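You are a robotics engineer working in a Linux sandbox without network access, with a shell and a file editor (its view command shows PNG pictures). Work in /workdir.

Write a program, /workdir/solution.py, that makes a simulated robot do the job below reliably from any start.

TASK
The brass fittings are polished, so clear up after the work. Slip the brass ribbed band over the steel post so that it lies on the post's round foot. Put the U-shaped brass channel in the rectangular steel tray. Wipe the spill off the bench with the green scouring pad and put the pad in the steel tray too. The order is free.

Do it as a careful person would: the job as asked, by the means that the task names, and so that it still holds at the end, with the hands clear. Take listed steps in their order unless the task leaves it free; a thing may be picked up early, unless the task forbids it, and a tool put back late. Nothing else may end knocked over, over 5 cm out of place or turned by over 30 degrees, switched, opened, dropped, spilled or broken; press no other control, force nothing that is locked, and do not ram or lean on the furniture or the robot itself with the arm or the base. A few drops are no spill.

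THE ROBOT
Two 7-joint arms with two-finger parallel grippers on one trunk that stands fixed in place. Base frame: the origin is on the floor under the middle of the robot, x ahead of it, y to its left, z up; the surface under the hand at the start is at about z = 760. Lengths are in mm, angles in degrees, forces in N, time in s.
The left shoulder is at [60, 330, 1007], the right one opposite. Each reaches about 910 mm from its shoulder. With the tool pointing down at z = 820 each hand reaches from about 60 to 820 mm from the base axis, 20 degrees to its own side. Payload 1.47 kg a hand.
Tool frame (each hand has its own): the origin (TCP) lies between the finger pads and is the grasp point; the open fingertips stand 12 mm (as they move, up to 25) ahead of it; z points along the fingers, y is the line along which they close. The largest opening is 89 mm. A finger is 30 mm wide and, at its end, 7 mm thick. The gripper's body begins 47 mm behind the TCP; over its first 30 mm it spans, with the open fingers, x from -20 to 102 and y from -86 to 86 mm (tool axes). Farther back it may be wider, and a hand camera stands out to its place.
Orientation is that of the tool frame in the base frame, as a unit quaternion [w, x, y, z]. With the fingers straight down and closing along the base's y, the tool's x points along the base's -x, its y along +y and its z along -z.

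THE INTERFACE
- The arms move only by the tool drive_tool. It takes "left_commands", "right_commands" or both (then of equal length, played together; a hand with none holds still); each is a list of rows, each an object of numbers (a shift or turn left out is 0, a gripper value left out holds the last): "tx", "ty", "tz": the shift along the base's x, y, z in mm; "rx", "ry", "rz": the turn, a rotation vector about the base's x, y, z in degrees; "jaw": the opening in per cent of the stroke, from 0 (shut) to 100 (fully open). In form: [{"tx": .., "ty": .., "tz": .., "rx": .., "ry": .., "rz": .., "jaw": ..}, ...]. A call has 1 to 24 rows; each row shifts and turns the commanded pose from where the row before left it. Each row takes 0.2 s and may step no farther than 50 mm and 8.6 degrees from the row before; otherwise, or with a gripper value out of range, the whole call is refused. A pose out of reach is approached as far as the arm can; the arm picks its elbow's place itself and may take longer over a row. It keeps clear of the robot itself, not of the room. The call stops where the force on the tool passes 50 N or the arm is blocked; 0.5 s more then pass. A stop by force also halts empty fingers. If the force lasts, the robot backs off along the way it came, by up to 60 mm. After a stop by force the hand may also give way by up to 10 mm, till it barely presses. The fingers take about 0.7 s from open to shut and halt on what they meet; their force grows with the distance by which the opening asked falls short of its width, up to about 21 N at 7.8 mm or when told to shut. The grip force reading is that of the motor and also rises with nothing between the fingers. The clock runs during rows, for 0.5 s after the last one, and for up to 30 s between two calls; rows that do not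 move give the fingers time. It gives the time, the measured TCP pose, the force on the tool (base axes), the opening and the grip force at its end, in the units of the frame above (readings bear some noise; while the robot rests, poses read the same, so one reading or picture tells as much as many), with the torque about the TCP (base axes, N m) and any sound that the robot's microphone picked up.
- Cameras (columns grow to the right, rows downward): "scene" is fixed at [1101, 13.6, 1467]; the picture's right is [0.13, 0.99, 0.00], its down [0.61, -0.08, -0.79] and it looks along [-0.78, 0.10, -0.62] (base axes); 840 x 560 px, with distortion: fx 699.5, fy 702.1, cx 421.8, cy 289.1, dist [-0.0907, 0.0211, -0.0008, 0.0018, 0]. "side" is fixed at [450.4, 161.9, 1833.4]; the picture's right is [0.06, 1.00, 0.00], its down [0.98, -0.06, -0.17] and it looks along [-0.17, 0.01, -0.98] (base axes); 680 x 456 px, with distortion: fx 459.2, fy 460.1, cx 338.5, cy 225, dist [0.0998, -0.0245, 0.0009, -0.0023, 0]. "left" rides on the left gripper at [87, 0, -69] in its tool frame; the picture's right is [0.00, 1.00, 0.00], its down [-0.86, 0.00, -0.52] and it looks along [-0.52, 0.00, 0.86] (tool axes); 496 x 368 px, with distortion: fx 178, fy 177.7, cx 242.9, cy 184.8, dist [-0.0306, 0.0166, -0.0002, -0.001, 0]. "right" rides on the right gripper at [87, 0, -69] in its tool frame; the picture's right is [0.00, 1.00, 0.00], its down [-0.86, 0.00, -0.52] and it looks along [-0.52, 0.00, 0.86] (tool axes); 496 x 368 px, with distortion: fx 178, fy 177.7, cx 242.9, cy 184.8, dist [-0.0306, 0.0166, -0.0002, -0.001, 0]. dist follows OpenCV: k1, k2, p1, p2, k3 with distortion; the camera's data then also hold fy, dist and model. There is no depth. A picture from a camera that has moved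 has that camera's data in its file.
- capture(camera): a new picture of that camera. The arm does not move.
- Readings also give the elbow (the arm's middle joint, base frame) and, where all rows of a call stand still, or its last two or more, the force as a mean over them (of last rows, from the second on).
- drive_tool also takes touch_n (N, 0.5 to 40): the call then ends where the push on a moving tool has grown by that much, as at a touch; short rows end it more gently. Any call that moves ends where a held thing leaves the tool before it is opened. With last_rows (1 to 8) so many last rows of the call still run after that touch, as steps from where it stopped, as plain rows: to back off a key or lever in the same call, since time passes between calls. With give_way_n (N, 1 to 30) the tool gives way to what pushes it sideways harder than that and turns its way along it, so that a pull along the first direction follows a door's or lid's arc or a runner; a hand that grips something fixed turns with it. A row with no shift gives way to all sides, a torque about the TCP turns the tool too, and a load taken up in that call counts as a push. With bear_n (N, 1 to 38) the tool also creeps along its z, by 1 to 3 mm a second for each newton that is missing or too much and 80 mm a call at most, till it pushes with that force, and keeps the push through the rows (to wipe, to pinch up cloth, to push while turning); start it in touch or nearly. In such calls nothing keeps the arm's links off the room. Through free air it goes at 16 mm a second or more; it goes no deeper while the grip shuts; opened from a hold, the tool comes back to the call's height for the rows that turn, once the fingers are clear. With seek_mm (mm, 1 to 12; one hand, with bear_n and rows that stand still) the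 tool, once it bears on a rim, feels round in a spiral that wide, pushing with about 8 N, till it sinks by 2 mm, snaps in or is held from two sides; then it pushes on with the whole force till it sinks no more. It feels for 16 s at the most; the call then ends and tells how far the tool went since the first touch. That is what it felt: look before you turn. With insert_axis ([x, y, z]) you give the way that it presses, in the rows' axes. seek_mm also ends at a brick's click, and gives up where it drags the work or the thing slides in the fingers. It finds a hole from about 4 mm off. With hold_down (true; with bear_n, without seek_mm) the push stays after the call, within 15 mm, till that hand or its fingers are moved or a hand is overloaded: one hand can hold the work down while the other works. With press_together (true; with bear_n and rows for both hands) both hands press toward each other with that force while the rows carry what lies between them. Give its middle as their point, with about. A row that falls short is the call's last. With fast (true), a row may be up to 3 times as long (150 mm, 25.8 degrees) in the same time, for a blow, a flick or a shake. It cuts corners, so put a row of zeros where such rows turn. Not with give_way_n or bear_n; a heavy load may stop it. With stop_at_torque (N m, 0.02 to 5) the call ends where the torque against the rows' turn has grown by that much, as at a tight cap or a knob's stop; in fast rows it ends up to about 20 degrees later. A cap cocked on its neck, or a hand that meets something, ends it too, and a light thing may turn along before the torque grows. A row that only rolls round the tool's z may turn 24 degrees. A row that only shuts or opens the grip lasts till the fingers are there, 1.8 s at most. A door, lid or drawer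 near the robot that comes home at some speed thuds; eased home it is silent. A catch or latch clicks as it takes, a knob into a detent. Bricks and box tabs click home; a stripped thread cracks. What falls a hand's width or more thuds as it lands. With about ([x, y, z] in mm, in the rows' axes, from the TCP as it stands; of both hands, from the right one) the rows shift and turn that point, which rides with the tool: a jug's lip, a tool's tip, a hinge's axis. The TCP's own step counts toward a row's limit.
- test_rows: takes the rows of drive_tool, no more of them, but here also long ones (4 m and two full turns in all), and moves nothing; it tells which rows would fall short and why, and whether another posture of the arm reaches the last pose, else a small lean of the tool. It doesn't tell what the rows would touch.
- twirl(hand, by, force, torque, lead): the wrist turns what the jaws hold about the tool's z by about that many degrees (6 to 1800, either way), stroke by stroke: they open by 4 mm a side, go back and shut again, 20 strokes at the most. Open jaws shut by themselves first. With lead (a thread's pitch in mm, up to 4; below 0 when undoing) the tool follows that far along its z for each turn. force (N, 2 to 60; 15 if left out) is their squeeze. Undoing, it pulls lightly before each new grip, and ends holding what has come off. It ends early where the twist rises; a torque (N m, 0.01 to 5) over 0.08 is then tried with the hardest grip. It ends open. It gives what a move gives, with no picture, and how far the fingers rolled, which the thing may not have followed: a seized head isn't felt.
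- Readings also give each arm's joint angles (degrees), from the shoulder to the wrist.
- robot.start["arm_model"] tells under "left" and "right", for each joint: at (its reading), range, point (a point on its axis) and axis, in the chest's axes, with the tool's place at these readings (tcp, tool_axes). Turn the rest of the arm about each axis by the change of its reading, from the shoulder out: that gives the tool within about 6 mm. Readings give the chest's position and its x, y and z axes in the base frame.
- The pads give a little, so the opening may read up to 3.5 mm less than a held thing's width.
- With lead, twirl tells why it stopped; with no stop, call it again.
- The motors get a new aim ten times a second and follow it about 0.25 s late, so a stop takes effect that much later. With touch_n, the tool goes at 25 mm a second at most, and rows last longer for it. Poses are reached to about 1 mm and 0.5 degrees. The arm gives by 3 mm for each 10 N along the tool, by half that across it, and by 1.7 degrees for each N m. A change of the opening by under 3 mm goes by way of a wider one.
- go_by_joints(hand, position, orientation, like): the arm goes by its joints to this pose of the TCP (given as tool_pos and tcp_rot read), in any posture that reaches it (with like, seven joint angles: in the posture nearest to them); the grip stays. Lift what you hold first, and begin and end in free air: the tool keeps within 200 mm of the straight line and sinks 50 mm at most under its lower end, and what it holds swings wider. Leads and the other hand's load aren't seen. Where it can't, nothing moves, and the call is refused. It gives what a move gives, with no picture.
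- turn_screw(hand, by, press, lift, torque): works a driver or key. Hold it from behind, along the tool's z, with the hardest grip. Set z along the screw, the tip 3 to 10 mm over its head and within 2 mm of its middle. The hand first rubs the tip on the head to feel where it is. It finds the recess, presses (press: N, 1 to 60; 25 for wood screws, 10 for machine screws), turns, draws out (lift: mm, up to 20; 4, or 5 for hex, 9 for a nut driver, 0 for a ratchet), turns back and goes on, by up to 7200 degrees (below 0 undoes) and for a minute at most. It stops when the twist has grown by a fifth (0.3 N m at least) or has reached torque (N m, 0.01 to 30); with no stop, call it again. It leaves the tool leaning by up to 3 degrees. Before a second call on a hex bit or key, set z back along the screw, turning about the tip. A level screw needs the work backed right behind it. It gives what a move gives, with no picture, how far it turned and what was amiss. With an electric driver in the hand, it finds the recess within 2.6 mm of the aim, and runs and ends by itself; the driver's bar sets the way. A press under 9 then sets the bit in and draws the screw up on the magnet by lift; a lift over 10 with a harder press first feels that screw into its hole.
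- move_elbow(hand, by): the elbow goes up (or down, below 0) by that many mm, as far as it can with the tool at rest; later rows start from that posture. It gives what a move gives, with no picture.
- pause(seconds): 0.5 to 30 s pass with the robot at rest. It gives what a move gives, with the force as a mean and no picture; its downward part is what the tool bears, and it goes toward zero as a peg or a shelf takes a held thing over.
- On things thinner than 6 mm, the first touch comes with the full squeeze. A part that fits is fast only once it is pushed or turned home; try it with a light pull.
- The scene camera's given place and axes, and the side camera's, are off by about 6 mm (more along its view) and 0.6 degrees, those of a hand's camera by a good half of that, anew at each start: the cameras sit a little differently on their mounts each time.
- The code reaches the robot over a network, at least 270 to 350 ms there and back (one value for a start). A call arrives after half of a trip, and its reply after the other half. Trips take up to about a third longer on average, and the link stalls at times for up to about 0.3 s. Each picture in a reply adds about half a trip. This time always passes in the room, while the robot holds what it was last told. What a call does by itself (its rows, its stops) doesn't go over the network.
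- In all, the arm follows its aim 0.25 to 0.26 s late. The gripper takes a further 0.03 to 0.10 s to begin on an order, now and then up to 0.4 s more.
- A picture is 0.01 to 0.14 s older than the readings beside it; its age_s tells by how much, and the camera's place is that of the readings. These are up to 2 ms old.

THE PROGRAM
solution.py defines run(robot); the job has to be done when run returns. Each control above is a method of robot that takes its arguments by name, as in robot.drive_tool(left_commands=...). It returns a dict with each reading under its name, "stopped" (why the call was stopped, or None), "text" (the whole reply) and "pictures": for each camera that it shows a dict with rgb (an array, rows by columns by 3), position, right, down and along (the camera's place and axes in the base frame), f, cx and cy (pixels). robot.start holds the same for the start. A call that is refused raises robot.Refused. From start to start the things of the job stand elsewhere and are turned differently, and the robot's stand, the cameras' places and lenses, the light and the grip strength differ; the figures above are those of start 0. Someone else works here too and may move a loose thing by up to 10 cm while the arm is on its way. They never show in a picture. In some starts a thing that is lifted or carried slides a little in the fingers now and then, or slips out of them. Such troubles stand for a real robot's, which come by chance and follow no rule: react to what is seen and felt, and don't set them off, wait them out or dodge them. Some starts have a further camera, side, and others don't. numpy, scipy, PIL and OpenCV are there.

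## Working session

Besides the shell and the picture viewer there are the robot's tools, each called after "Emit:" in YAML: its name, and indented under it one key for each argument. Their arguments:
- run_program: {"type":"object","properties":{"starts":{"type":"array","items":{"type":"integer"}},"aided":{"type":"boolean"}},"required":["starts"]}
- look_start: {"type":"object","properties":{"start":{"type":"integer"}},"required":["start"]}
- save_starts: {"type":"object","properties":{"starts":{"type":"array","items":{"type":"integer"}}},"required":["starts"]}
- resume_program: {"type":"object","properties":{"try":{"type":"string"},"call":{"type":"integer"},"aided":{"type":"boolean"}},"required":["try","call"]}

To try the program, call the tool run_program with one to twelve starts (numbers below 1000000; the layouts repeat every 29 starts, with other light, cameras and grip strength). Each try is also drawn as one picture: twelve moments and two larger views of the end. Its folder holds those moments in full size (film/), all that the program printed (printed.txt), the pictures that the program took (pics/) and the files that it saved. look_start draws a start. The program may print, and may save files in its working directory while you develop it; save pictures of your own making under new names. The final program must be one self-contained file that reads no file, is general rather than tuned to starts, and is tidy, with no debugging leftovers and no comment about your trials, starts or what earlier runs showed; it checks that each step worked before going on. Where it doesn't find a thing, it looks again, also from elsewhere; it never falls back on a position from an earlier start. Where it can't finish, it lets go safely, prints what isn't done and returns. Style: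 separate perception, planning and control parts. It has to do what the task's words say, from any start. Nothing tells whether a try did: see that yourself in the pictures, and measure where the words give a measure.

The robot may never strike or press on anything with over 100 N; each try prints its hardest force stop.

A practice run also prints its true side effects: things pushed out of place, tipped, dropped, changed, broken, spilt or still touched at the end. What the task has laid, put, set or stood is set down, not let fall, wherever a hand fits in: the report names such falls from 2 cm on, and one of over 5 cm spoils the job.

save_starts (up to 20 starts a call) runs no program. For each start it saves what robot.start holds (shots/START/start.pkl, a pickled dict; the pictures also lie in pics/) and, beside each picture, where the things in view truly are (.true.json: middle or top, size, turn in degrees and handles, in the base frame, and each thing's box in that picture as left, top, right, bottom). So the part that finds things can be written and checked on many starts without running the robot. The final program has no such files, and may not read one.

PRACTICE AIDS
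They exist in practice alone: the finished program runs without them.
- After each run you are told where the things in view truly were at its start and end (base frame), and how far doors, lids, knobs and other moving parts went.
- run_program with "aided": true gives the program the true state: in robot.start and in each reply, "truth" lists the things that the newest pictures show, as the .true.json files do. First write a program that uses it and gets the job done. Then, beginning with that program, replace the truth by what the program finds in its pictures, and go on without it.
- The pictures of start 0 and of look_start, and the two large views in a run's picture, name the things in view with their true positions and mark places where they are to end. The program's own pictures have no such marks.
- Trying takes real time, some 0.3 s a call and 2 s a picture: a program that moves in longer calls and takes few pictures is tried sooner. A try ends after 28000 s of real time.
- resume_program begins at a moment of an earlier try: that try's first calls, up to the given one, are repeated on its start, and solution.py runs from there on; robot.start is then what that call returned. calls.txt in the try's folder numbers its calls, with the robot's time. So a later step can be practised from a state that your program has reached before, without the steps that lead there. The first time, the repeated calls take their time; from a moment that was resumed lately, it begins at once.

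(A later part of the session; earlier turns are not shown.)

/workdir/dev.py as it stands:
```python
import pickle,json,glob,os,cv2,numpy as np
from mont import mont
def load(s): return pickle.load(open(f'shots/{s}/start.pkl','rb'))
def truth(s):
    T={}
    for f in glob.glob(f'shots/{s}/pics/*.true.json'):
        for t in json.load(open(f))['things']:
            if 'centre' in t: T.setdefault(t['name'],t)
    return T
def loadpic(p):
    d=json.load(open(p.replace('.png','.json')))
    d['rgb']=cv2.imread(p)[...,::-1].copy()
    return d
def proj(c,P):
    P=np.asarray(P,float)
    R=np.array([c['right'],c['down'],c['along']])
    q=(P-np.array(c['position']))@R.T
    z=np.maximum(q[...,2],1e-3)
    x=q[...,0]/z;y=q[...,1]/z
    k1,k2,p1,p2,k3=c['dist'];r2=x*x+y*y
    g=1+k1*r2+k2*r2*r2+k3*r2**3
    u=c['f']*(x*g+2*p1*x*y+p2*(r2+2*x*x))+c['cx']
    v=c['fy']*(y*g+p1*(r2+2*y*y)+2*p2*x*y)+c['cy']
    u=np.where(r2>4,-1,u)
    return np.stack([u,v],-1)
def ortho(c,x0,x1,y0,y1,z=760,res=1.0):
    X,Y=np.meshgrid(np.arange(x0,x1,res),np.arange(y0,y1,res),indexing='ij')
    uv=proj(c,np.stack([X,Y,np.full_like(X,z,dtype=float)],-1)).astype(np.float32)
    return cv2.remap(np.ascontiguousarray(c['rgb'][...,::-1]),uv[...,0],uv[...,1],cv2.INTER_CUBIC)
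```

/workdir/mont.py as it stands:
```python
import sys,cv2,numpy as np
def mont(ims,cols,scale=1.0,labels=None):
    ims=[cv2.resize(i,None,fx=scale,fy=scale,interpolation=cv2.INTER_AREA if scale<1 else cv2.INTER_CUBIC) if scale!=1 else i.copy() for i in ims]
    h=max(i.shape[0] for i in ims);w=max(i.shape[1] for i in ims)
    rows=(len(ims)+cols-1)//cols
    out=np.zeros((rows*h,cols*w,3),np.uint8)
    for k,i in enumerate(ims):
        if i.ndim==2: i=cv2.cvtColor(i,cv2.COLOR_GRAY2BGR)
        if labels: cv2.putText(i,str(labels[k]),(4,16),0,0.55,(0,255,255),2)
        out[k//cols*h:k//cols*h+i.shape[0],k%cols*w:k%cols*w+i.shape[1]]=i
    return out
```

```bash
cd /workdir; ls; ls src runs; cat src/a_common.py src/b_view.py
```

```text
__pycache__
base.py
base2.py
body.py
caps.py
caps2.py
dev.py
kin.py
mont.py
pdev.py
pics
runs
shots
solution.py
src
start0
t1.py
t2.py
viz
runs:
002_start0
003_start0
004_start0
005_start0
006_start1
006_start14
006_start16
006_start2
006_start4
006_start5

src:
a_common.py
b_view.py
c_find.py
"""Clear up after polishing: channel into the tray, band onto the post, wipe, pad into the tray.

Lengths are in mm and angles in degrees; places are in the robot's base frame.
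The file has three parts: perception, planning and control.
"""
import itertools
from dataclasses import dataclass, replace

import cv2
import numpy as np
from scipy import ndimage, optimize
from scipy.spatial.transform import Rotation

# ======================================================================================
# Sizes of the things
# ======================================================================================

BENCH_Z = 760.0
POST_RADIUS, POST_BORE, POST_HEIGHT = 19.0, 17.0, 166.0
FOOT_RADIUS, FOOT_HEIGHT = 50.0, 6.0
BAND_RADIUS, BAND_HEIGHT = 41.0, 29.0
CHANNEL_LENGTH, CHANNEL_WIDTH, CHANNEL_TALL, CHANNEL_LOW, CHANNEL_SHEET = 80.0, 60.0, 40.0, 12.0, 2.0
TRAY_LENGTH, TRAY_WIDTH, TRAY_HEIGHT, TRAY_FLOOR = 260.0, 180.0, 40.0, 4.0
PAD_LENGTH, PAD_WIDTH, PAD_THICKNESS = 100.0, 70.0, 7.0
FULL_OPENING = 89.0


def heading(yaw):
    """The level unit vector that points along yaw."""
    return np.array([np.cos(np.radians(yaw)), np.sin(np.radians(yaw)), 0.0])


def turn(axes, angles):
    return Rotation.from_euler(axes, angles, degrees=True).as_matrix()


def box_corners(low, high):
    return np.array(list(itertools.product(*zip(low, high))), float)


def flat_distance(a, b):
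    return float(np.hypot(a[0] - b[0], a[1] - b[1]))


def fingertip_reach(opening):
    """How far the fingertips stand ahead of the TCP; they swing forward as they close."""
    return 25.0 - 13.0 * (opening / FULL_OPENING) ** 3


# ======================================================================================
# Perception
# ======================================================================================

class Grid:
    """A level raster over the bench; rows run along x and columns along y."""

    def __init__(self, low, high, step):
        self.low, self.step = np.array(low[:2], float), float(step)
        self.x, self.y = np.meshgrid(np.arange(low[0], high[0], step), np.arange(low[1], high[1], step),
                                     indexing="ij")
        self.shape = self.x.shape

    @classmethod
    def around(cls, centre, reach, step):
        centre = np.asarray(centre[:2], float)
        return cls(centre - reach, centre + reach, step)

    def points(self, z):
        return np.stack([self.x, self.y, np.full(self.shape, float(z))], -1)

    def place(self, cell):
        return self.low + self.step * np.asarray(cell, float)

    def distance(self, point):
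        return np.hypot(self.x - point[0], self.y - point[1])

    def sample(self, image, points):
        cells = (np.asarray(points)[..., :2] - self.low) / self.step
        return ndimage.map_coordinates(image, np.moveaxis(cells, -1, 0), order=1, mode="nearest")


WORK_AREA = ((180.0, -460.0), (900.0, 800.0))


class Camera:
    """A lens with its place; a correction is a shift and a turn along the camera's own axes."""

    def __init__(self, picture, correction=np.zeros(6)):
        given = Rotation.from_matrix(np.array([picture[k] for k in ("right", "down", "along")]).T)
        self.origin = np.asarray(picture["position"], float) + given.apply(correction[:3])
        self.axes = (given * Rotation.from_rotvec(correction[3:], degrees=True)).as_matrix()
        self.focal = np.array([picture["f"], picture.get("fy", picture["f"])], float)
        self.centre = np.array([picture["cx"], picture["cy"]], float)
        self.distortion = np.asarray(picture.get("dist", np.zeros(5)), float)

    def project(self, points):
        """Pixels (column, row) of points; those far outside the view land outside the picture."""
        local = (np.asarray(points, float) - self.origin) @ self.axes
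        x, y = np.moveaxis(local[..., :2] / np.maximum(local[..., 2:], 1.0), -1, 0)
        k1, k2, p1, p2, k3 = self.distortion
        r2 = np.minimum(x * x + y * y, 3.5)
        gain = 1 + r2 * (k1 + r2 * (k2 + r2 * k3))
        bent = np.stack([x * gain + 2 * p1 * x * y + p2 * (r2 + 2 * x * x),
                         y * gain + p1 * (r2 + 2 * y * y) + 2 * p2 * x * y], -1)
        return np.clip(bent * self.focal + self.centre, -3000, 3000)

    def on_plane(self, pixels, z):
        """Where the rays through the pixels meet the level plane at height z."""
        matrix = np.array([[self.focal[0], 0, self.centre[0]], [0, self.focal[1], self.centre[1]], [0, 0, 1]])
        ideal = cv2.undistortPoints(np.asarray(pixels, float).reshape(-1, 1, 2), matrix, self.distortion)[:, 0]
        rays = np.c_[ideal, np.ones(len(ideal))] @ self.axes.T
        return self.origin + rays * ((z - self.origin[2]) / np.minimum(rays[:, 2], -1e-3))[:, None]

    def pixel_size(self, points):
        """The length that one pixel covers on a level surface at these points."""
        rays = np.asarray(points, float) - self.origin
        length = np.linalg.norm(rays, axis=-1)
        depth = np.maximum(rays @ self.axes[:, 2], 1.0)
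        return depth / self.focal[0] * np.sqrt(depth / np.maximum(-rays[..., 2], 1.0)) * (length / depth) ** 0.25


class View(Camera):
    """A picture, with its colours expressed relative to the bench so that light and tint drop out."""

    def __init__(self, name, picture, correction=np.zeros(6), hand=None):
        super().__init__(picture, correction)
        self.name, self.picture, self.hand = name, picture, hand
        rgb = np.asarray(picture["rgb"], np.float32)[..., :3]
        self.valid = self._unobstructed(rgb.shape[:2])
        self.log = np.log(rgb + 6.0)
        self.log -= self._bench_colour()
        self.light = self.log.mean(axis=2)
        self.red = self.log[..., 0] - self.log[..., 1]
        self.blue = self.log[..., 2] - self.log[..., 1]
        self.dark = rgb.max(axis=2) < 28

    def corrected(self, correction):
        return View(self.name, self.picture, correction, self.hand)

    def _unobstructed(self, shape):
        """All of the picture but the gripper that carries the camera."""
        mask = np.ones(shape, np.uint8)
        if self.hand is not None:
            position, axes, opening = self.hand
            half, tip = opening / 2, fingertip_reach(opening)
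            parts = [box_corners((-20, -60, -60), (22, 60, -46))]
            for side in (np.array([1, 1, 1]), np.array([1, -1, 1])):
                parts.append(side * box_corners((-15, half, -30), (15, half + 9, tip)))
                parts.append(side * np.r_[box_corners((-15, half, tip - 40), (15, half + 17, tip - 28)),
                                          box_corners((-10, 15, -60), (10, 42 + half, -56 + tip))])
            for part in parts:
                outline = cv2.convexHull(self.project(position + part @ axes.T).astype(np.int32))
                cv2.fillConvexPoly(mask, outline, 0)
            body_row = self.project(position + axes @ np.array([22.0, 0.0, -46.0]))[1]
            mask[int(body_row):] = 0
            mask = cv2.erode(mask, np.ones((7, 7), np.uint8))
        return mask.astype(np.float32)

    def _bench_colour(self):
        """The commonest colour on the part of the work area that is in view."""
        points = Grid((300, -400), (700, 620), 8).points(BENCH_Z)
        weight = self.read(self.valid, points) / self.pixel_size(points) ** 2
        colours = self.read(self.log, points)[weight > 0]
        weight = weight[weight > 0]
        if len(weight) < 50:
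            return np.median(self.log[self.valid > 0], axis=0)
        tints = np.c_[colours[:, 0] - colours[:, 1], colours[:, 2] - colours[:, 1]]
        weight = weight * np.clip(tints[:, 0] - tints[:, 1], 0.02, 0.3) * (colours.mean(axis=1) > 4.0)
        weight += 1e-9
        counts, reds, blues = np.histogram2d(*tints.T, bins=100, range=[(-0.4, 0.6), (-0.8, 0.2)], weights=weight)
        peak = np.unravel_index(ndimage.gaussian_filter(counts, 2).argmax(), counts.shape)
        near = np.linalg.norm(tints - [reds[peak[0]], blues[peak[1]]], axis=1) < 0.05
        return np.median(colours[near] if near.any() else colours, axis=0)

    def read(self, image, points):
        """The image's values at a two-dimensional array of points; zero outside the picture."""
        pixels = self.project(points).astype(np.float32)
        return cv2.remap(image, pixels[..., 0], pixels[..., 1], cv2.INTER_LINEAR)

    def seen(self, points, coarsest=4.0):
        return (self.read(self.valid, points) > 0.99) & (self.pixel_size(points) < coarsest)

    def brass(self):
        """How surely each pixel is brass, from 0 to 1."""
        yellow = -self.blue - 1.2 * np.maximum(self.red - 0.06, 0) - 2.0 * np.maximum(-self.red - 0.22, 0)
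        return np.clip((yellow - 0.10) / 0.16, 0, 1) * self.valid

    def green(self):
        """How surely each pixel is the scouring pad's green, from 0 to 1."""
        return np.clip((-self.red - 0.30) / 0.25, 0, 1) * (self.blue < 0.12) * self.valid


def bench_texture(view, grid):
    """The view's fine detail laid out on the grid, and where the view shows it sharply."""
    points = grid.points(BENCH_Z)
    flat = view.read(view.light, points)
    detail = cv2.GaussianBlur(flat, (0, 0), 0.8) - cv2.GaussianBlur(flat, (0, 0), 5)
    return np.tanh(12 * detail), view.seen(points, 2.8)


def texture_matches(first, second, grid, reach):
    """Pairs of places at which two textures show the same patch of the bench."""
    textures, seen = zip(first, second)
    half, slack = 14, int(reach / grid.step)
    inside = ndimage.minimum_filter(seen[0] & seen[1], 2 * half + 5)
    pairs = []
    for i in range(half + slack, grid.shape[0] - half - slack, 20):
        for j in range(half + slack, grid.shape[1] - half - slack, 20):
            if not inside[i, j]:
                continue
            patch = textures[0][i - half:i + half + 1, j - half:j + half + 1]
            window = textures[1][i - half - slack:i + half + slack + 1, j - half - slack:j + half + slack + 1]
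            score = cv2.matchTemplate(window, patch, cv2.TM_CCOEFF_NORMED)
            a, b = np.unravel_index(score.argmax(), score.shape)
            if score[a, b] < 0.55 or not (0 < a < 2 * slack and 0 < b < 2 * slack):
                continue
            lines = np.array([score[a - 1:a + 2, b], score[a, b - 1:b + 2]])
            curvature = 2 * lines[:, 1] - lines[:, 0] - lines[:, 2]
            if curvature.min() > 0.02:
                shift = np.array([a, b]) - slack + (lines[:, 2] - lines[:, 0]) / (2 * curvature)
                pairs.append([[*grid.place((i, j)), BENCH_Z], [*grid.place(shift + (i, j)), BENCH_Z]])
    return np.array(pairs).reshape(-1, 2, 3)


def calibrate(views):
    """Corrections for the cameras' mounts that make all the views agree on the bench's texture."""
    names = sorted({view.name for view in views})
    doubt = np.array([[3.5] * 3 + [0.35] * 3 if name == "left" else [8.0] * 3 + [0.6] * 3 for name in names])
    grid = Grid(*WORK_AREA, 1.5)
    found = np.zeros((len(names), 6))
    for reach, tolerance in ((36, 3.0), (9, 0.6)):
        views = [view.corrected(found[names.index(view.name)]) for view in views]
        textures = [bench_texture(view, grid) for view in views]
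        links = []
        for i, j in itertools.combinations(range(len(views)), 2):
            pairs = texture_matches(textures[i], textures[j], grid, reach)
            if len(pairs):
                links.append((i, j, views[i].project(pairs[:, 0]), views[j].project(pairs[:, 1])))

        def misfit(values):
            values = values.reshape(-1, 6)
            cameras = [Camera(view.picture, values[names.index(view.name)]) for view in views]
            gaps = [(cameras[i].on_plane(a, BENCH_Z) - cameras[j].on_plane(b, BENCH_Z))[:, :2].ravel()
                    for i, j, a, b in links]
            return np.concatenate(gaps + [tolerance * (values / doubt).ravel()])

        found = optimize.least_squares(misfit, found.ravel(), loss="cauchy", f_scale=tolerance,
                                       x_scale=doubt.ravel(), ftol=1e-4, max_nfev=25).x.reshape(-1, 6)
    return dict(zip(names, found))
```

```bash
cd /workdir; cat src/c_find.py; cat pdev.py t2.py
```

```text
@dataclass
class Thing:
    """Where a thing's middle is, how it is turned, and how well the pictures agree with that."""
    position: np.ndarray
    axes: np.ndarray
    score: float

    @property
    def yaw(self):
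        return float(np.degrees(np.arctan2(self.axes[1, 0], self.axes[0, 0])))

    def carry(self, points):
        return self.position + np.asarray(points, float) @ self.axes.T


def view_weights(views, points):
    return np.array([view.seen(points) / np.maximum(view.pixel_size(points), 1.2) ** 2 for view in views])


def fuse(views, grid, z, image_of):
    """The mean of one kind of image over the views, laid out on the level plane at height z."""
    points = grid.points(z)
    weights = view_weights(views, points)
    layers = np.array([view.read(image_of(view), points) for view in views])
    return ((weights * layers).sum(axis=0) / (weights.sum(axis=0) + 0.02)).astype(np.float32)


def edge_field(views, grid, z):
    """Edges at height z as complex numbers: the size is their strength, the angle twice their normal's."""
    points = grid.points(z)
    weights = view_weights(views, points)
    field = np.zeros(grid.shape, complex)
    for view, weight in zip(views, weights):
        squares = 0
        for image, gain in ((view.light, 1.0), (view.blue, 2.0)):
            flat = cv2.GaussianBlur(view.read(image, points), (0, 0), 0.8)
            along_x, along_y = np.gradient(flat * gain, grid.step)
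            squares = squares + (along_x + 1j * along_y) ** 2
        field += ndimage.minimum_filter(weight, 5) * squares / (np.abs(squares) + 0.025 ** 2)
    return field / (weights.sum(axis=0) + 0.02)


def circle_outline(radius):
    angles = np.linspace(0, 2 * np.pi, 90, endpoint=False)
    return radius * np.c_[np.cos(angles), np.sin(angles)], angles


def tray_outline(yaw):
    """Points on the straight parts of the tray's rim, with the directions of their normals."""
    points, normals = [], []
    for side, (out, along) in enumerate([(TRAY_LENGTH, TRAY_WIDTH), (TRAY_WIDTH, TRAY_LENGTH)] * 2):
        for offset in np.arange(-along / 2 + 15, along / 2 - 14, 3.0):
            points.append((out / 2 - 1.5) * heading(yaw + 90 * side) + offset * heading(yaw + 90 * side + 90))
            normals.append(np.radians(yaw + 90 * side))
    return np.array(points)[:, :2], np.array(normals)


def outline_score(field, grid, centre, outline):
    points, normals = outline
    return float(np.mean((grid.sample(field, centre + points) * np.exp(-2j * normals)).real))


def outline_scores(field, grid, outline):
    """outline_score for every cell of the grid as the centre."""
    points, normals = outline
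    cells = np.round(points / grid.step).astype(int)
    half = np.abs(cells).max()
    kernel = np.zeros((2 * half + 1,) * 2, complex)
    np.add.at(kernel, tuple((cells + half).T), np.exp(2j * normals) / len(normals))
    return sum(cv2.filter2D(part(field).astype(np.float32), -1, part(kernel).astype(np.float32),
                            borderType=cv2.BORDER_CONSTANT) for part in (np.real, np.imag))


def climb(score, start, steps):
    """The parameters near start with the highest score, and that score."""
    start, steps = np.asarray(start, float), np.asarray(steps, float)
    result = optimize.minimize(lambda u: -score(start + steps * u), np.zeros(len(start)), method="Nelder-Mead",
                               options=dict(initial_simplex=np.r_[np.zeros((1, len(start))), np.eye(len(start))],
                                            xatol=0.04, fatol=1e-3, maxfev=70 * len(start)))
    return start + steps * result.x, -float(result.fun)


def search_grid(near, reach, step):
    return Grid(*WORK_AREA, step) if near is None else Grid.around(near, reach, step)


def steel(view):
    return np.clip(view.blue - view.red - 0.08, 0, 0.12) / 0.12 * (view.light > -1.3).astype(np.float32)


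def find_post(views, near=None):
    """The post, by the rim of its foot and the mouth of its tube; the position is the foot's top."""
    rings = ((BENCH_Z + FOOT_HEIGHT - 1, circle_outline(FOOT_RADIUS)),
             (BENCH_Z + POST_HEIGHT, circle_outline(POST_BORE + 0.5)))
    grid = search_grid(near, 190, 2.5)
    foot, mouth = (outline_scores(edge_field(views, grid, z), grid, outline) for z, outline in rings)
    scores = foot + 0.7 * ndimage.maximum_filter(mouth, 3)
    guess = grid.place(np.unravel_index(scores.argmax(), grid.shape))
    grid = Grid.around(guess, 66, 1.0)
    fields = [ndimage.gaussian_filter(edge_field(views, grid, z), 1.0) for z, _ in rings]
    centre, score = climb(lambda c: np.mean([outline_score(field, grid, c, outline)
                                             for field, (_, outline) in zip(fields, rings)]), guess, (2, 2))
    return Thing(np.r_[centre, BENCH_Z + FOOT_HEIGHT], np.eye(3), score)


def find_tray(views, near=None):
    """The tray, by its rim and its grey; the position is the middle of its floor."""
    grid = search_grid(near, 290, 2.5)
    field = ndimage.gaussian_filter(edge_field(views, grid, BENCH_Z + TRAY_HEIGHT), 1.0)
    grey = ndimage.uniform_filter(fuse(views, grid, BENCH_Z + TRAY_HEIGHT, steel), int(150 / grid.step))
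    yaws = np.arange(0, 180, 2.5)
    scores = np.array([outline_scores(field, grid, tray_outline(yaw)) for yaw in yaws]) * np.clip(2 * grey, 0, 1)
    best = np.unravel_index(scores.argmax(), scores.shape)
    pose, score = climb(lambda p: outline_score(field, grid, p[:2], tray_outline(p[2])),
                        [*grid.place(best[1:]), yaws[best[0]]], (2, 2, 1))
    return Thing(np.r_[pose[:2], BENCH_Z + TRAY_FLOOR], turn("z", pose[2]), min(score, 1.5 * scores[best]))


def band_parts():
    """The ribbed band as convex pieces around its middle."""
    profile = np.array([(33.5, -14.5), (38.0, -10.0), (39.0, -6.0), (39.0, 6.0), (38.0, 10.0), (33.5, 14.5),
                        (32.5, 14.5), (32.5, -14.5)])
    spokes = [np.outer(profile[:, 0], heading(yaw)) + np.outer(profile[:, 1], (0, 0, 1)) for yaw in range(0, 361, 15)]
    return np.array([np.r_[a, b] for a, b in zip(spokes, spokes[1:])])


def channel_parts():
    """The channel's floor, tall wall and low wall, around the middle of its bounding box."""
    x, y, z = CHANNEL_LENGTH / 2, CHANNEL_WIDTH / 2, CHANNEL_TALL / 2
    return np.array([box_corners((-x, -y, -z), (x, y, CHANNEL_SHEET - z)),
                     box_corners((-x, y - CHANNEL_SHEET, -z), (x, y, z)),
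                     box_corners((-x, -y, -z), (x, CHANNEL_SHEET - y, CHANNEL_LOW - z))])


SHAPES = {"band": band_parts(), "channel": channel_parts()}
CHANNEL_SLOPE = np.degrees(np.arctan2(CHANNEL_TALL - CHANNEL_LOW, CHANNEL_WIDTH - CHANNEL_SHEET))
RESTING_TURNS = {"band": [np.eye(3), turn("x", 90)],
                 "channel": [np.eye(3), turn("x", -90), turn("x", 180 - CHANNEL_SLOPE), turn("y", 90), turn("y", -90)]}


def post_outline(view, post):
    """The tube's outline in the picture."""
    ring = np.c_[circle_outline(POST_RADIUS + 1.5)[0][::6], np.zeros(15)] + post.position
    heights = np.linspace(0, POST_HEIGHT - FOOT_HEIGHT, 9)
    points = np.concatenate([ring + (0, 0, height) for height in heights])
    points = points[(points - view.origin) @ view.axes[:, 2] > 15]
    return cv2.convexHull(view.project(points).astype(np.int32)) if len(points) else None


class Silhouette:
    """The brass that some views show around one place, for comparing with a shape's outline."""

    def __init__(self, views, centre, post=None, reach=62):
        self.windows = []
        for view in views:
            size = view.valid.shape[::-1]
            pixels = view.project(centre + box_corners((-reach, -reach, -25), (reach, reach, 35)))
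            low = np.clip(pixels.min(axis=0), 0, size).astype(int)
            high = np.clip(pixels.max(axis=0), 0, size).astype(int)
            if (high - low).min() < 12:
                continue
            valid = view.valid.copy()
            if post is not None and (outline := post_outline(view, post)) is not None:
                cv2.fillConvexPoly(valid, outline, 0)
            crop = np.s_[low[1]:high[1], low[0]:high[0]]
            self.windows.append((view, low, (view.brass() * valid)[crop], valid[crop]))

    def overlap(self, parts):
        """How well the parts' outline matches the brass, from 0 to 1."""
        shared = total = 0.0
        for view, low, brass, valid in self.windows:
            drawn = np.zeros((3 * brass.shape[0], 3 * brass.shape[1]), np.uint8)
            for corners in np.round(((view.project(parts) - low) * 3 + 1) * 8).astype(np.int32):
                cv2.fillConvexPoly(drawn, cv2.convexHull(corners), 255, shift=3)
            drawn = cv2.resize(drawn, brass.shape[::-1], interpolation=cv2.INTER_AREA).astype(np.float32)
            drawn = cv2.GaussianBlur(drawn, (5, 5), 0.8) * valid / 255
            shared += float((drawn * brass).sum())
            total += float((drawn * drawn).sum() + (brass * brass).sum())
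        return 2 * shared / (total + 20)


def resting(kind, rest, x, y, yaw, floor):
    axes = turn("z", yaw) @ rest
    return Thing(np.array([x, y, floor - (SHAPES[kind] @ axes[2]).min()]), axes, 0.0)


def fit_resting(kind, rest, silhouette, centre, floor):
    """The best place and turn for a brass thing that rests in one given way."""
    def score(pose):
        return silhouette.overlap(resting(kind, rest, *pose, floor).carry(SHAPES[kind]))

    if kind == "band" and rest[2, 2] > 0.9:
        pose, best = climb(lambda p: score([*p, 0]), centre[:2], (5, 5))
        return replace(resting(kind, rest, *pose, 0, floor), score=best)
    yaws = sorted(range(0, 360, 20), key=lambda yaw: -score([*centre[:2], yaw]))
    starts = [yaws[0], yaws[0] + 180, next(yaw for yaw in yaws if 40 < (yaw - yaws[0]) % 180 < 140)]
    pose, _ = max((climb(score, [*centre[:2], yaw], (8, 8, 12)) for yaw in starts), key=lambda fit: fit[1])
    pose, best = climb(score, pose, (2, 2, 3))
    return replace(resting(kind, rest, *pose, floor), score=best)


def best_views(views, centre, count):
    """The views that show a place best; a hand's views come first as no arm can hide the place in them."""
    points = Grid.around(centre, 50, 10).points(BENCH_Z + 15)
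    merit = [weight.mean() * (1.0 if view.hand is not None else 0.05)
             for view, weight in zip(views, view_weights(views, points))]
    return [views[i] for i in np.argsort(merit)[::-1][:count] if merit[i] > 0.25 * max(merit)]


def inside_tray(tray, points, margin=0.0):
    local = (np.asarray(points, float) - tray.position) @ tray.axes
    return (np.abs(local[..., 0]) < TRAY_LENGTH / 2 - margin) & (np.abs(local[..., 1]) < TRAY_WIDTH / 2 - margin)


def floor_height(point, post, tray):
    """The height of what a thing at this place lies on."""
    if tray is not None and inside_tray(tray, np.r_[point[:2], 0]):
        return BENCH_Z + TRAY_FLOOR
    if post is not None and flat_distance(point, post.position) < FOOT_RADIUS:
        return BENCH_Z + FOOT_HEIGHT
    return BENCH_Z


def find_brass(kind, views, post, tray, near=None):
    """The band or the channel: the patch of brass whose outline suits it best, and suits it better than the other."""
    grid = search_grid(near, 190, 3.0)
    disc = (Grid.around((0, 0), 46.5, 3.0).distance((-1.5, -1.5)) < 45).astype(np.float32)
    area = cv2.filter2D(fuse(views, grid, BENCH_Z + 12, View.brass), -1, disc * grid.step ** 2,
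                        borderType=cv2.BORDER_CONSTANT)
    area = cv2.GaussianBlur(area, (0, 0), 3)
    peaks = np.argwhere((area == ndimage.maximum_filter(area, 19)) & (area > 300))
    other = "band" if kind == "channel" else "channel"
    best = Thing(np.zeros(3), np.eye(3), 0.0)
    for cell in sorted(peaks, key=lambda cell: -area[tuple(cell)])[:4]:
        centre = np.r_[grid.place(cell), BENCH_Z + 15]
        floor = floor_height(centre, post, tray)
        silhouette = Silhouette(best_views(views, centre, 3), centre, post)
        fit, rival = (fit_resting(k, RESTING_TURNS[k][0], silhouette, centre, floor) for k in (kind, other))
        if max(fit.score, rival.score) < 0.9:
            tipped = max((fit_resting(kind, rest, silhouette, centre, floor) for rest in RESTING_TURNS[kind][1:]),
                         key=lambda thing: thing.score)
            fit = tipped if tipped.score > fit.score + 0.025 else fit
        if fit.score > max(rival.score, best.score):
            best = fit
    return best


def find_pad(views, near=None):
    """The pad: its middle and the direction of its long side; the score is the share of it that shows."""
    grid = search_grid(near, 190, 1.5)
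    green = fuse(views, grid, BENCH_Z + PAD_THICKNESS, View.green)
    mask = ndimage.binary_opening(ndimage.binary_closing(green > 0.4, iterations=2), iterations=4)
    labels, count = ndimage.label(mask)
    if not count:
        return Thing(np.zeros(3), np.eye(3), 0.0)
    cells = np.argwhere(labels == 1 + np.argmax(np.bincount(labels.ravel())[1:]))
    corners = cv2.boxPoints(cv2.minAreaRect(cells.astype(np.float32)))
    long_side = max(corners[1] - corners[0], corners[2] - corners[1], key=np.linalg.norm)
    yaw = np.degrees(np.arctan2(long_side[1], long_side[0]))
    share = len(cells) * grid.step ** 2 / (PAD_LENGTH * PAD_WIDTH)
    return Thing(np.r_[grid.place(cells.mean(axis=0)), BENCH_Z + PAD_THICKNESS / 2], turn("z", yaw),
                 min(share, 1 / share))

import sys,time,glob,pickle,json,os
from mont import mont
exec(open('src/a_common.py').read()+''.join(open(f).read() for f in sorted(glob.glob('src/[bc]_*.py'))))
np.set_printoptions(precision=2,suppress=True,linewidth=160)
import dev
def handpose(pic,opening=89):
    A=np.array([pic['right'],pic['down'],pic['along']]).T
    B=np.array([[0,1,0],[-0.856,0,-0.517],[-0.517,0,0.856]]).T
    R=Rotation.from_matrix(A@B.T).as_matrix()
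    return np.array(pic['position'])-R@[86.8,0,-69.6],R,opening
def getviews(run,opening=89):
    V={}
    for f in sorted(glob.glob(f'runs/{run}/cap_*.pkl')):
        r=pickle.load(open(f,'rb'));n,p=list(r['pictures'].items())[0]
        V[os.path.basename(f)[7:-4]]=View(n,p,hand=handpose(p,opening) if n=='left' else None)
    return V
def bgr(v): return np.ascontiguousarray(v.picture['rgb'][...,::-1])
def calibrated(s):
    V=getviews(f'006_start{s}')
    f=f'viz/cal{s}.pkl'
    if not os.path.exists(f): pickle.dump(calibrate([V[k] for k in V if k[-2]=='s']),open(f,'wb'))
    c=pickle.load(open(f,'rb'))
    return {k:v.corrected(c[v.name]) for k,v in V.items()}
STARTS=[1,2,4,5,14,16]
from pdev import *
def err(t,T,mod=360):
    return f"{(t.position-T['centre'])[:2]} {((t.yaw-T.get('yaw',-11.5)+mod/2)%mod-mod/2) if mod else 0:.1f} up{t.axes[2,2]:.1f} s={t.score:.2f}"
for s in STARTS:
    V=calibrated(s);T=dev.truth(s);S=[V[k] for k in V if k[-2]=='s']
    t=time.time();post=find_post(S);t1=time.time();tray=find_tray(S);t2=time.time()
    print(s,'post',err(post,T['ring post'],0),'tray',err(tray,T['steel tray'],180),f'{t1-t:.1f} {t2-t1:.1f}')
    for kind,n,k in (('band','brass ribbed band','left_band'),('channel','brass channel','left_chan')):
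        t=time.time();b=find_brass(kind,S,post,tray);t1=time.time();c=find_brass(kind,[V[k]],post,tray,b.position)
        print('   ',kind,err(b,T[n],360*(kind!='band')),'| close',err(c,T[n],360*(kind!='band')),f'{t1-t:.1f} {time.time()-t1:.1f}')
    p=find_pad(S);print('    pad',err(p,T['scouring pad'],180),err(find_pad([V['left_pad']],p.position),T['scouring pad'],180))
```

```bash
cd /workdir; cat base2.py kin.py dev.py mont.py caps2.py; cat solution.py
```

```text
import sys; sys.path.insert(0,'/workdir')
from base import *
from kin import Arm
np.set_printoptions(precision=1,suppress=True,linewidth=150)
def quat(R):
    q=R.as_quat(); return [float(q[3]),*map(float,q[:3])]
def fw(yaw): return np.array([np.cos(np.radians(yaw)),np.sin(np.radians(yaw))])
class Y(X):
    def __init__(s,robot):
        super().__init__(robot)
        s.arm=Arm(pickle.load(open('/workdir/shots/0/start.pkl','rb')),'left')
        if 'left_tool_pos' not in s.st: s.upd(robot.pause(seconds=0.5))
        s.cmd={h:X.pose(s,h) for h in('left','right')}
    def joints(s,p,R,seed=(0,0,0,80,0,80,90)):
        q,e=s.arm.ik(np.array(p,float),R.as_matrix(),seed)
        rep=s.upd(s.r.go_by_joints(hand='left',position=[float(v) for v in p],orientation=quat(R),like=[float(v) for v in q]))
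        s.cmd['left']=(np.array(p,float),R)
        s.show('left',rep)
    def pose(s,h='left'): return s.cmd[h]
    def meas(s,h='left'): return X.pose(s,h)
    def show(s,h,rep):
        p,R=s.meas(h)
        e=(p-s.cmd[h][0],np.degrees((R*s.cmd[h][1].inv()).as_rotvec()))
        extra=[l[:110] for l in rep['text'].split('\n') if not l.startswith(('left_','right_','chest','time','left joints','right joints'))]
        print(rep['time'],p,e[0],e[1],'F',rep[h+'_wrist_force'],'op',rep[h+'_opening'],rep[h+'_grasp_force'],*([np.round(rep[h+'_joint angles']).astype(int)] if getattr(s,'J',0) else []),extra or '')
    def drive(s,h,rows,**k):
        for i in range(0,len(rows),24):
            rr=rows[i:i+24]
            rep=s.upd(s.r.drive_tool(**{h+'_commands':rr},**k))
            p,R=s.cmd[h]
            for r in rr:
                p=p+[r.get(a,0) for a in('tx','ty','tz')];R=Rot.from_rotvec([r.get(a,0) for a in('rx','ry','rz')],degrees=True)*R
            m,M=s.meas(h)
            if rep['stopped']:
                d=p-s.cmd[h][0];n=np.linalg.norm(d)
                if n>0: p=s.cmd[h][0]+d*np.dot(m-s.cmd[h][0],d)/n/n
                if (M*R.inv()).magnitude()>0.03:R=M
            if 'bear_n' in k: p=np.array([p[0],p[1],m[2]])
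            s.cmd[h]=(p,R)
            if rep['stopped']: break
        s.show(h,rep); return rep
    def rel(s,d,n=1,**k):
        return s.drive('left',[dict(tx=float(d[0]/n),ty=float(d[1]/n),tz=float(d[2]/n))]*n,**k)
import numpy as np
from scipy.spatial.transform import Rotation as Rot
class Arm:
    def __init__(s,start,h):
        m=start['arm_model'][h]
        A=np.array(start['chest axes']).T; o=np.array(start['chest position'])
        s.at=np.array(m['at']); s.lim=np.array(m['range'])
        s.pt=np.array(m['point'])@A.T+o; s.ax=np.array(m['axis'])@A.T
        s.ax/=np.linalg.norm(s.ax,axis=1)[:,None]
        s.tcp=A@np.array(m['tcp'])+o; s.R=A@np.array(m['tool_axes']).T
    def fk(s,q):
        R=np.eye(3);t=np.zeros(3);P=[];Z=[]
        Rs=Rot.from_rotvec(s.ax*np.radians(q-s.at)[:,None]).as_matrix()
        for i in range(7):
            P.append(R@s.pt[i]+t);Z.append(R@s.ax[i])
            t=t+R@(s.pt[i]-Rs[i]@s.pt[i]);R=R@Rs[i]
        return R@s.tcp+t,R@s.R,np.array(P),np.array(Z)
    def ik(s,p,R,q,pull=0.3):
        q=np.array(q,float)
        for _ in range(60):
            t,M,P,Z=s.fk(q)
            e=np.r_[(p-t)/300,Rot.from_matrix(R@M.T).as_rotvec()]
            J=np.r_[np.cross(Z,t-P).T/300,Z.T]
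            Ji=J.T@np.linalg.inv(J@J.T+1e-4*np.eye(6))
            n=np.zeros(7);n[2]=-np.radians(q[2])*pull
            d=Ji@e+(np.eye(7)-Ji@J)@n
            d*=min(1,0.4/np.abs(d).max())
            q+=np.degrees(d)
            if np.abs(d).max()<1e-3:break
        return q,np.linalg.norm(e)
import pickle,json,glob,os,cv2,numpy as np
from mont import mont
def load(s): return pickle.load(open(f'shots/{s}/start.pkl','rb'))
def truth(s):
    T={}
    for f in glob.glob(f'shots/{s}/pics/*.true.json'):
        for t in json.load(open(f))['things']:
            if 'centre' in t: T.setdefault(t['name'],t)
    return T
def loadpic(p):
    d=json.load(open(p.replace('.png','.json')))
    d['rgb']=cv2.imread(p)[...,::-1].copy()
    return d
def proj(c,P):
    P=np.asarray(P,float)
    R=np.array([c['right'],c['down'],c['along']])
    q=(P-np.array(c['position']))@R.T
    z=np.maximum(q[...,2],1e-3)
    x=q[...,0]/z;y=q[...,1]/z
    k1,k2,p1,p2,k3=c['dist'];r2=x*x+y*y
    g=1+k1*r2+k2*r2*r2+k3*r2**3
    u=c['f']*(x*g+2*p1*x*y+p2*(r2+2*x*x))+c['cx']
    v=c['fy']*(y*g+p1*(r2+2*y*y)+2*p2*x*y)+c['cy']
    u=np.where(r2>4,-1,u)
    return np.stack([u,v],-1)
def ortho(c,x0,x1,y0,y1,z=760,res=1.0):
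    X,Y=np.meshgrid(np.arange(x0,x1,res),np.arange(y0,y1,res),indexing='ij')
    uv=proj(c,np.stack([X,Y,np.full_like(X,z,dtype=float)],-1)).astype(np.float32)
    return cv2.remap(np.ascontiguousarray(c['rgb'][...,::-1]),uv[...,0],uv[...,1],cv2.INTER_CUBIC)
import sys,cv2,numpy as np
def mont(ims,cols,scale=1.0,labels=None):
    ims=[cv2.resize(i,None,fx=scale,fy=scale,interpolation=cv2.INTER_AREA if scale<1 else cv2.INTER_CUBIC) if scale!=1 else i.copy() for i in ims]
    h=max(i.shape[0] for i in ims);w=max(i.shape[1] for i in ims)
    rows=(len(ims)+cols-1)//cols
    out=np.zeros((rows*h,cols*w,3),np.uint8)
    for k,i in enumerate(ims):
        if i.ndim==2: i=cv2.cvtColor(i,cv2.COLOR_GRAY2BGR)
        if labels: cv2.putText(i,str(labels[k]),(4,16),0,0.55,(0,255,255),2)
        out[k//cols*h:k//cols*h+i.shape[0],k%cols*w:k%cols*w+i.shape[1]]=i
    return out
import sys
from dev import *
run=sys.argv[1]; pats=sys.argv[2].split(',') if len(sys.argv)>2 else ['']
ims=[];lab=[];last=None
for f in sorted(glob.glob(f'runs/{run}*/cap_*.pkl')):
    c=list(pickle.load(open(f,'rb'))['pictures'].values())[0]
    im=c['rgb'][...,::-1]
    if im.shape[1]>500:
        uv=proj(c,last) if last is not None else (420,280)
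        im=cv2.resize(cv2.getRectSubPix(im.copy(),(200,150),(float(uv[0]),float(uv[1]))),(400,300),interpolation=cv2.INTER_CUBIC)
    else:
        last=np.array(c['position'])+108*np.array(c['along'])+39*np.array(c['down'])
        im=cv2.resize(im,(400,300),interpolation=cv2.INTER_AREA)
    if not any(p in os.path.basename(f) for p in pats): continue
    ims.append(im);lab.append(os.path.basename(f)[4:-4])
cv2.imwrite('viz/a.png',mont(ims,4,1,lab))
import sys; sys.path.insert(0,'/workdir')
from base2 import *
def run(robot):
    x=Y(robot); x.J=1
    x.go([300,-680,1150],ori(-100),h='right')
    p=x.pose()[0]; x.go([p[0],p[1],1120])
    x.joints([480,520,1060],ori(-20)); x.cap('left','s1')
    x.go([450,330,1010],ori(-90)); x.cap('left','s2')
    x.go([450,-120,1060],ori(-150)); x.cap('left','s3')
    x.go([500,200,1030],ori(-190)); x.cap('left','s4')
    x.go([480,420,1010],ori(-180)); x.cap('left','s5')
    x.cap('scene','s5')
    T={}
    for f in [robot.start['truth'],x.st['truth']]:
        for t in f:
            if 'centre' in t: T[t['name']]=t
    P=np.array(T['ring post']['centre'])
    for n,tag in (('brass channel','chan'),('brass ribbed band','band'),('scouring pad','pad')):
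        c=np.array(T[n]['centre']); z=880 if np.hypot(*(c-P)[:2])>170 else 975
        x.go([c[0],c[1],1000],ori(-90)); x.go([c[0],c[1],z]); x.cap('left',tag); x.go([c[0],c[1],1000])
    x.go([P[0]-140,P[1]+110,1000],ori(-90)); x.go([P[0]-140,P[1]+110,900]); x.cap('left','spill')
    x.cap('scene','end')
```

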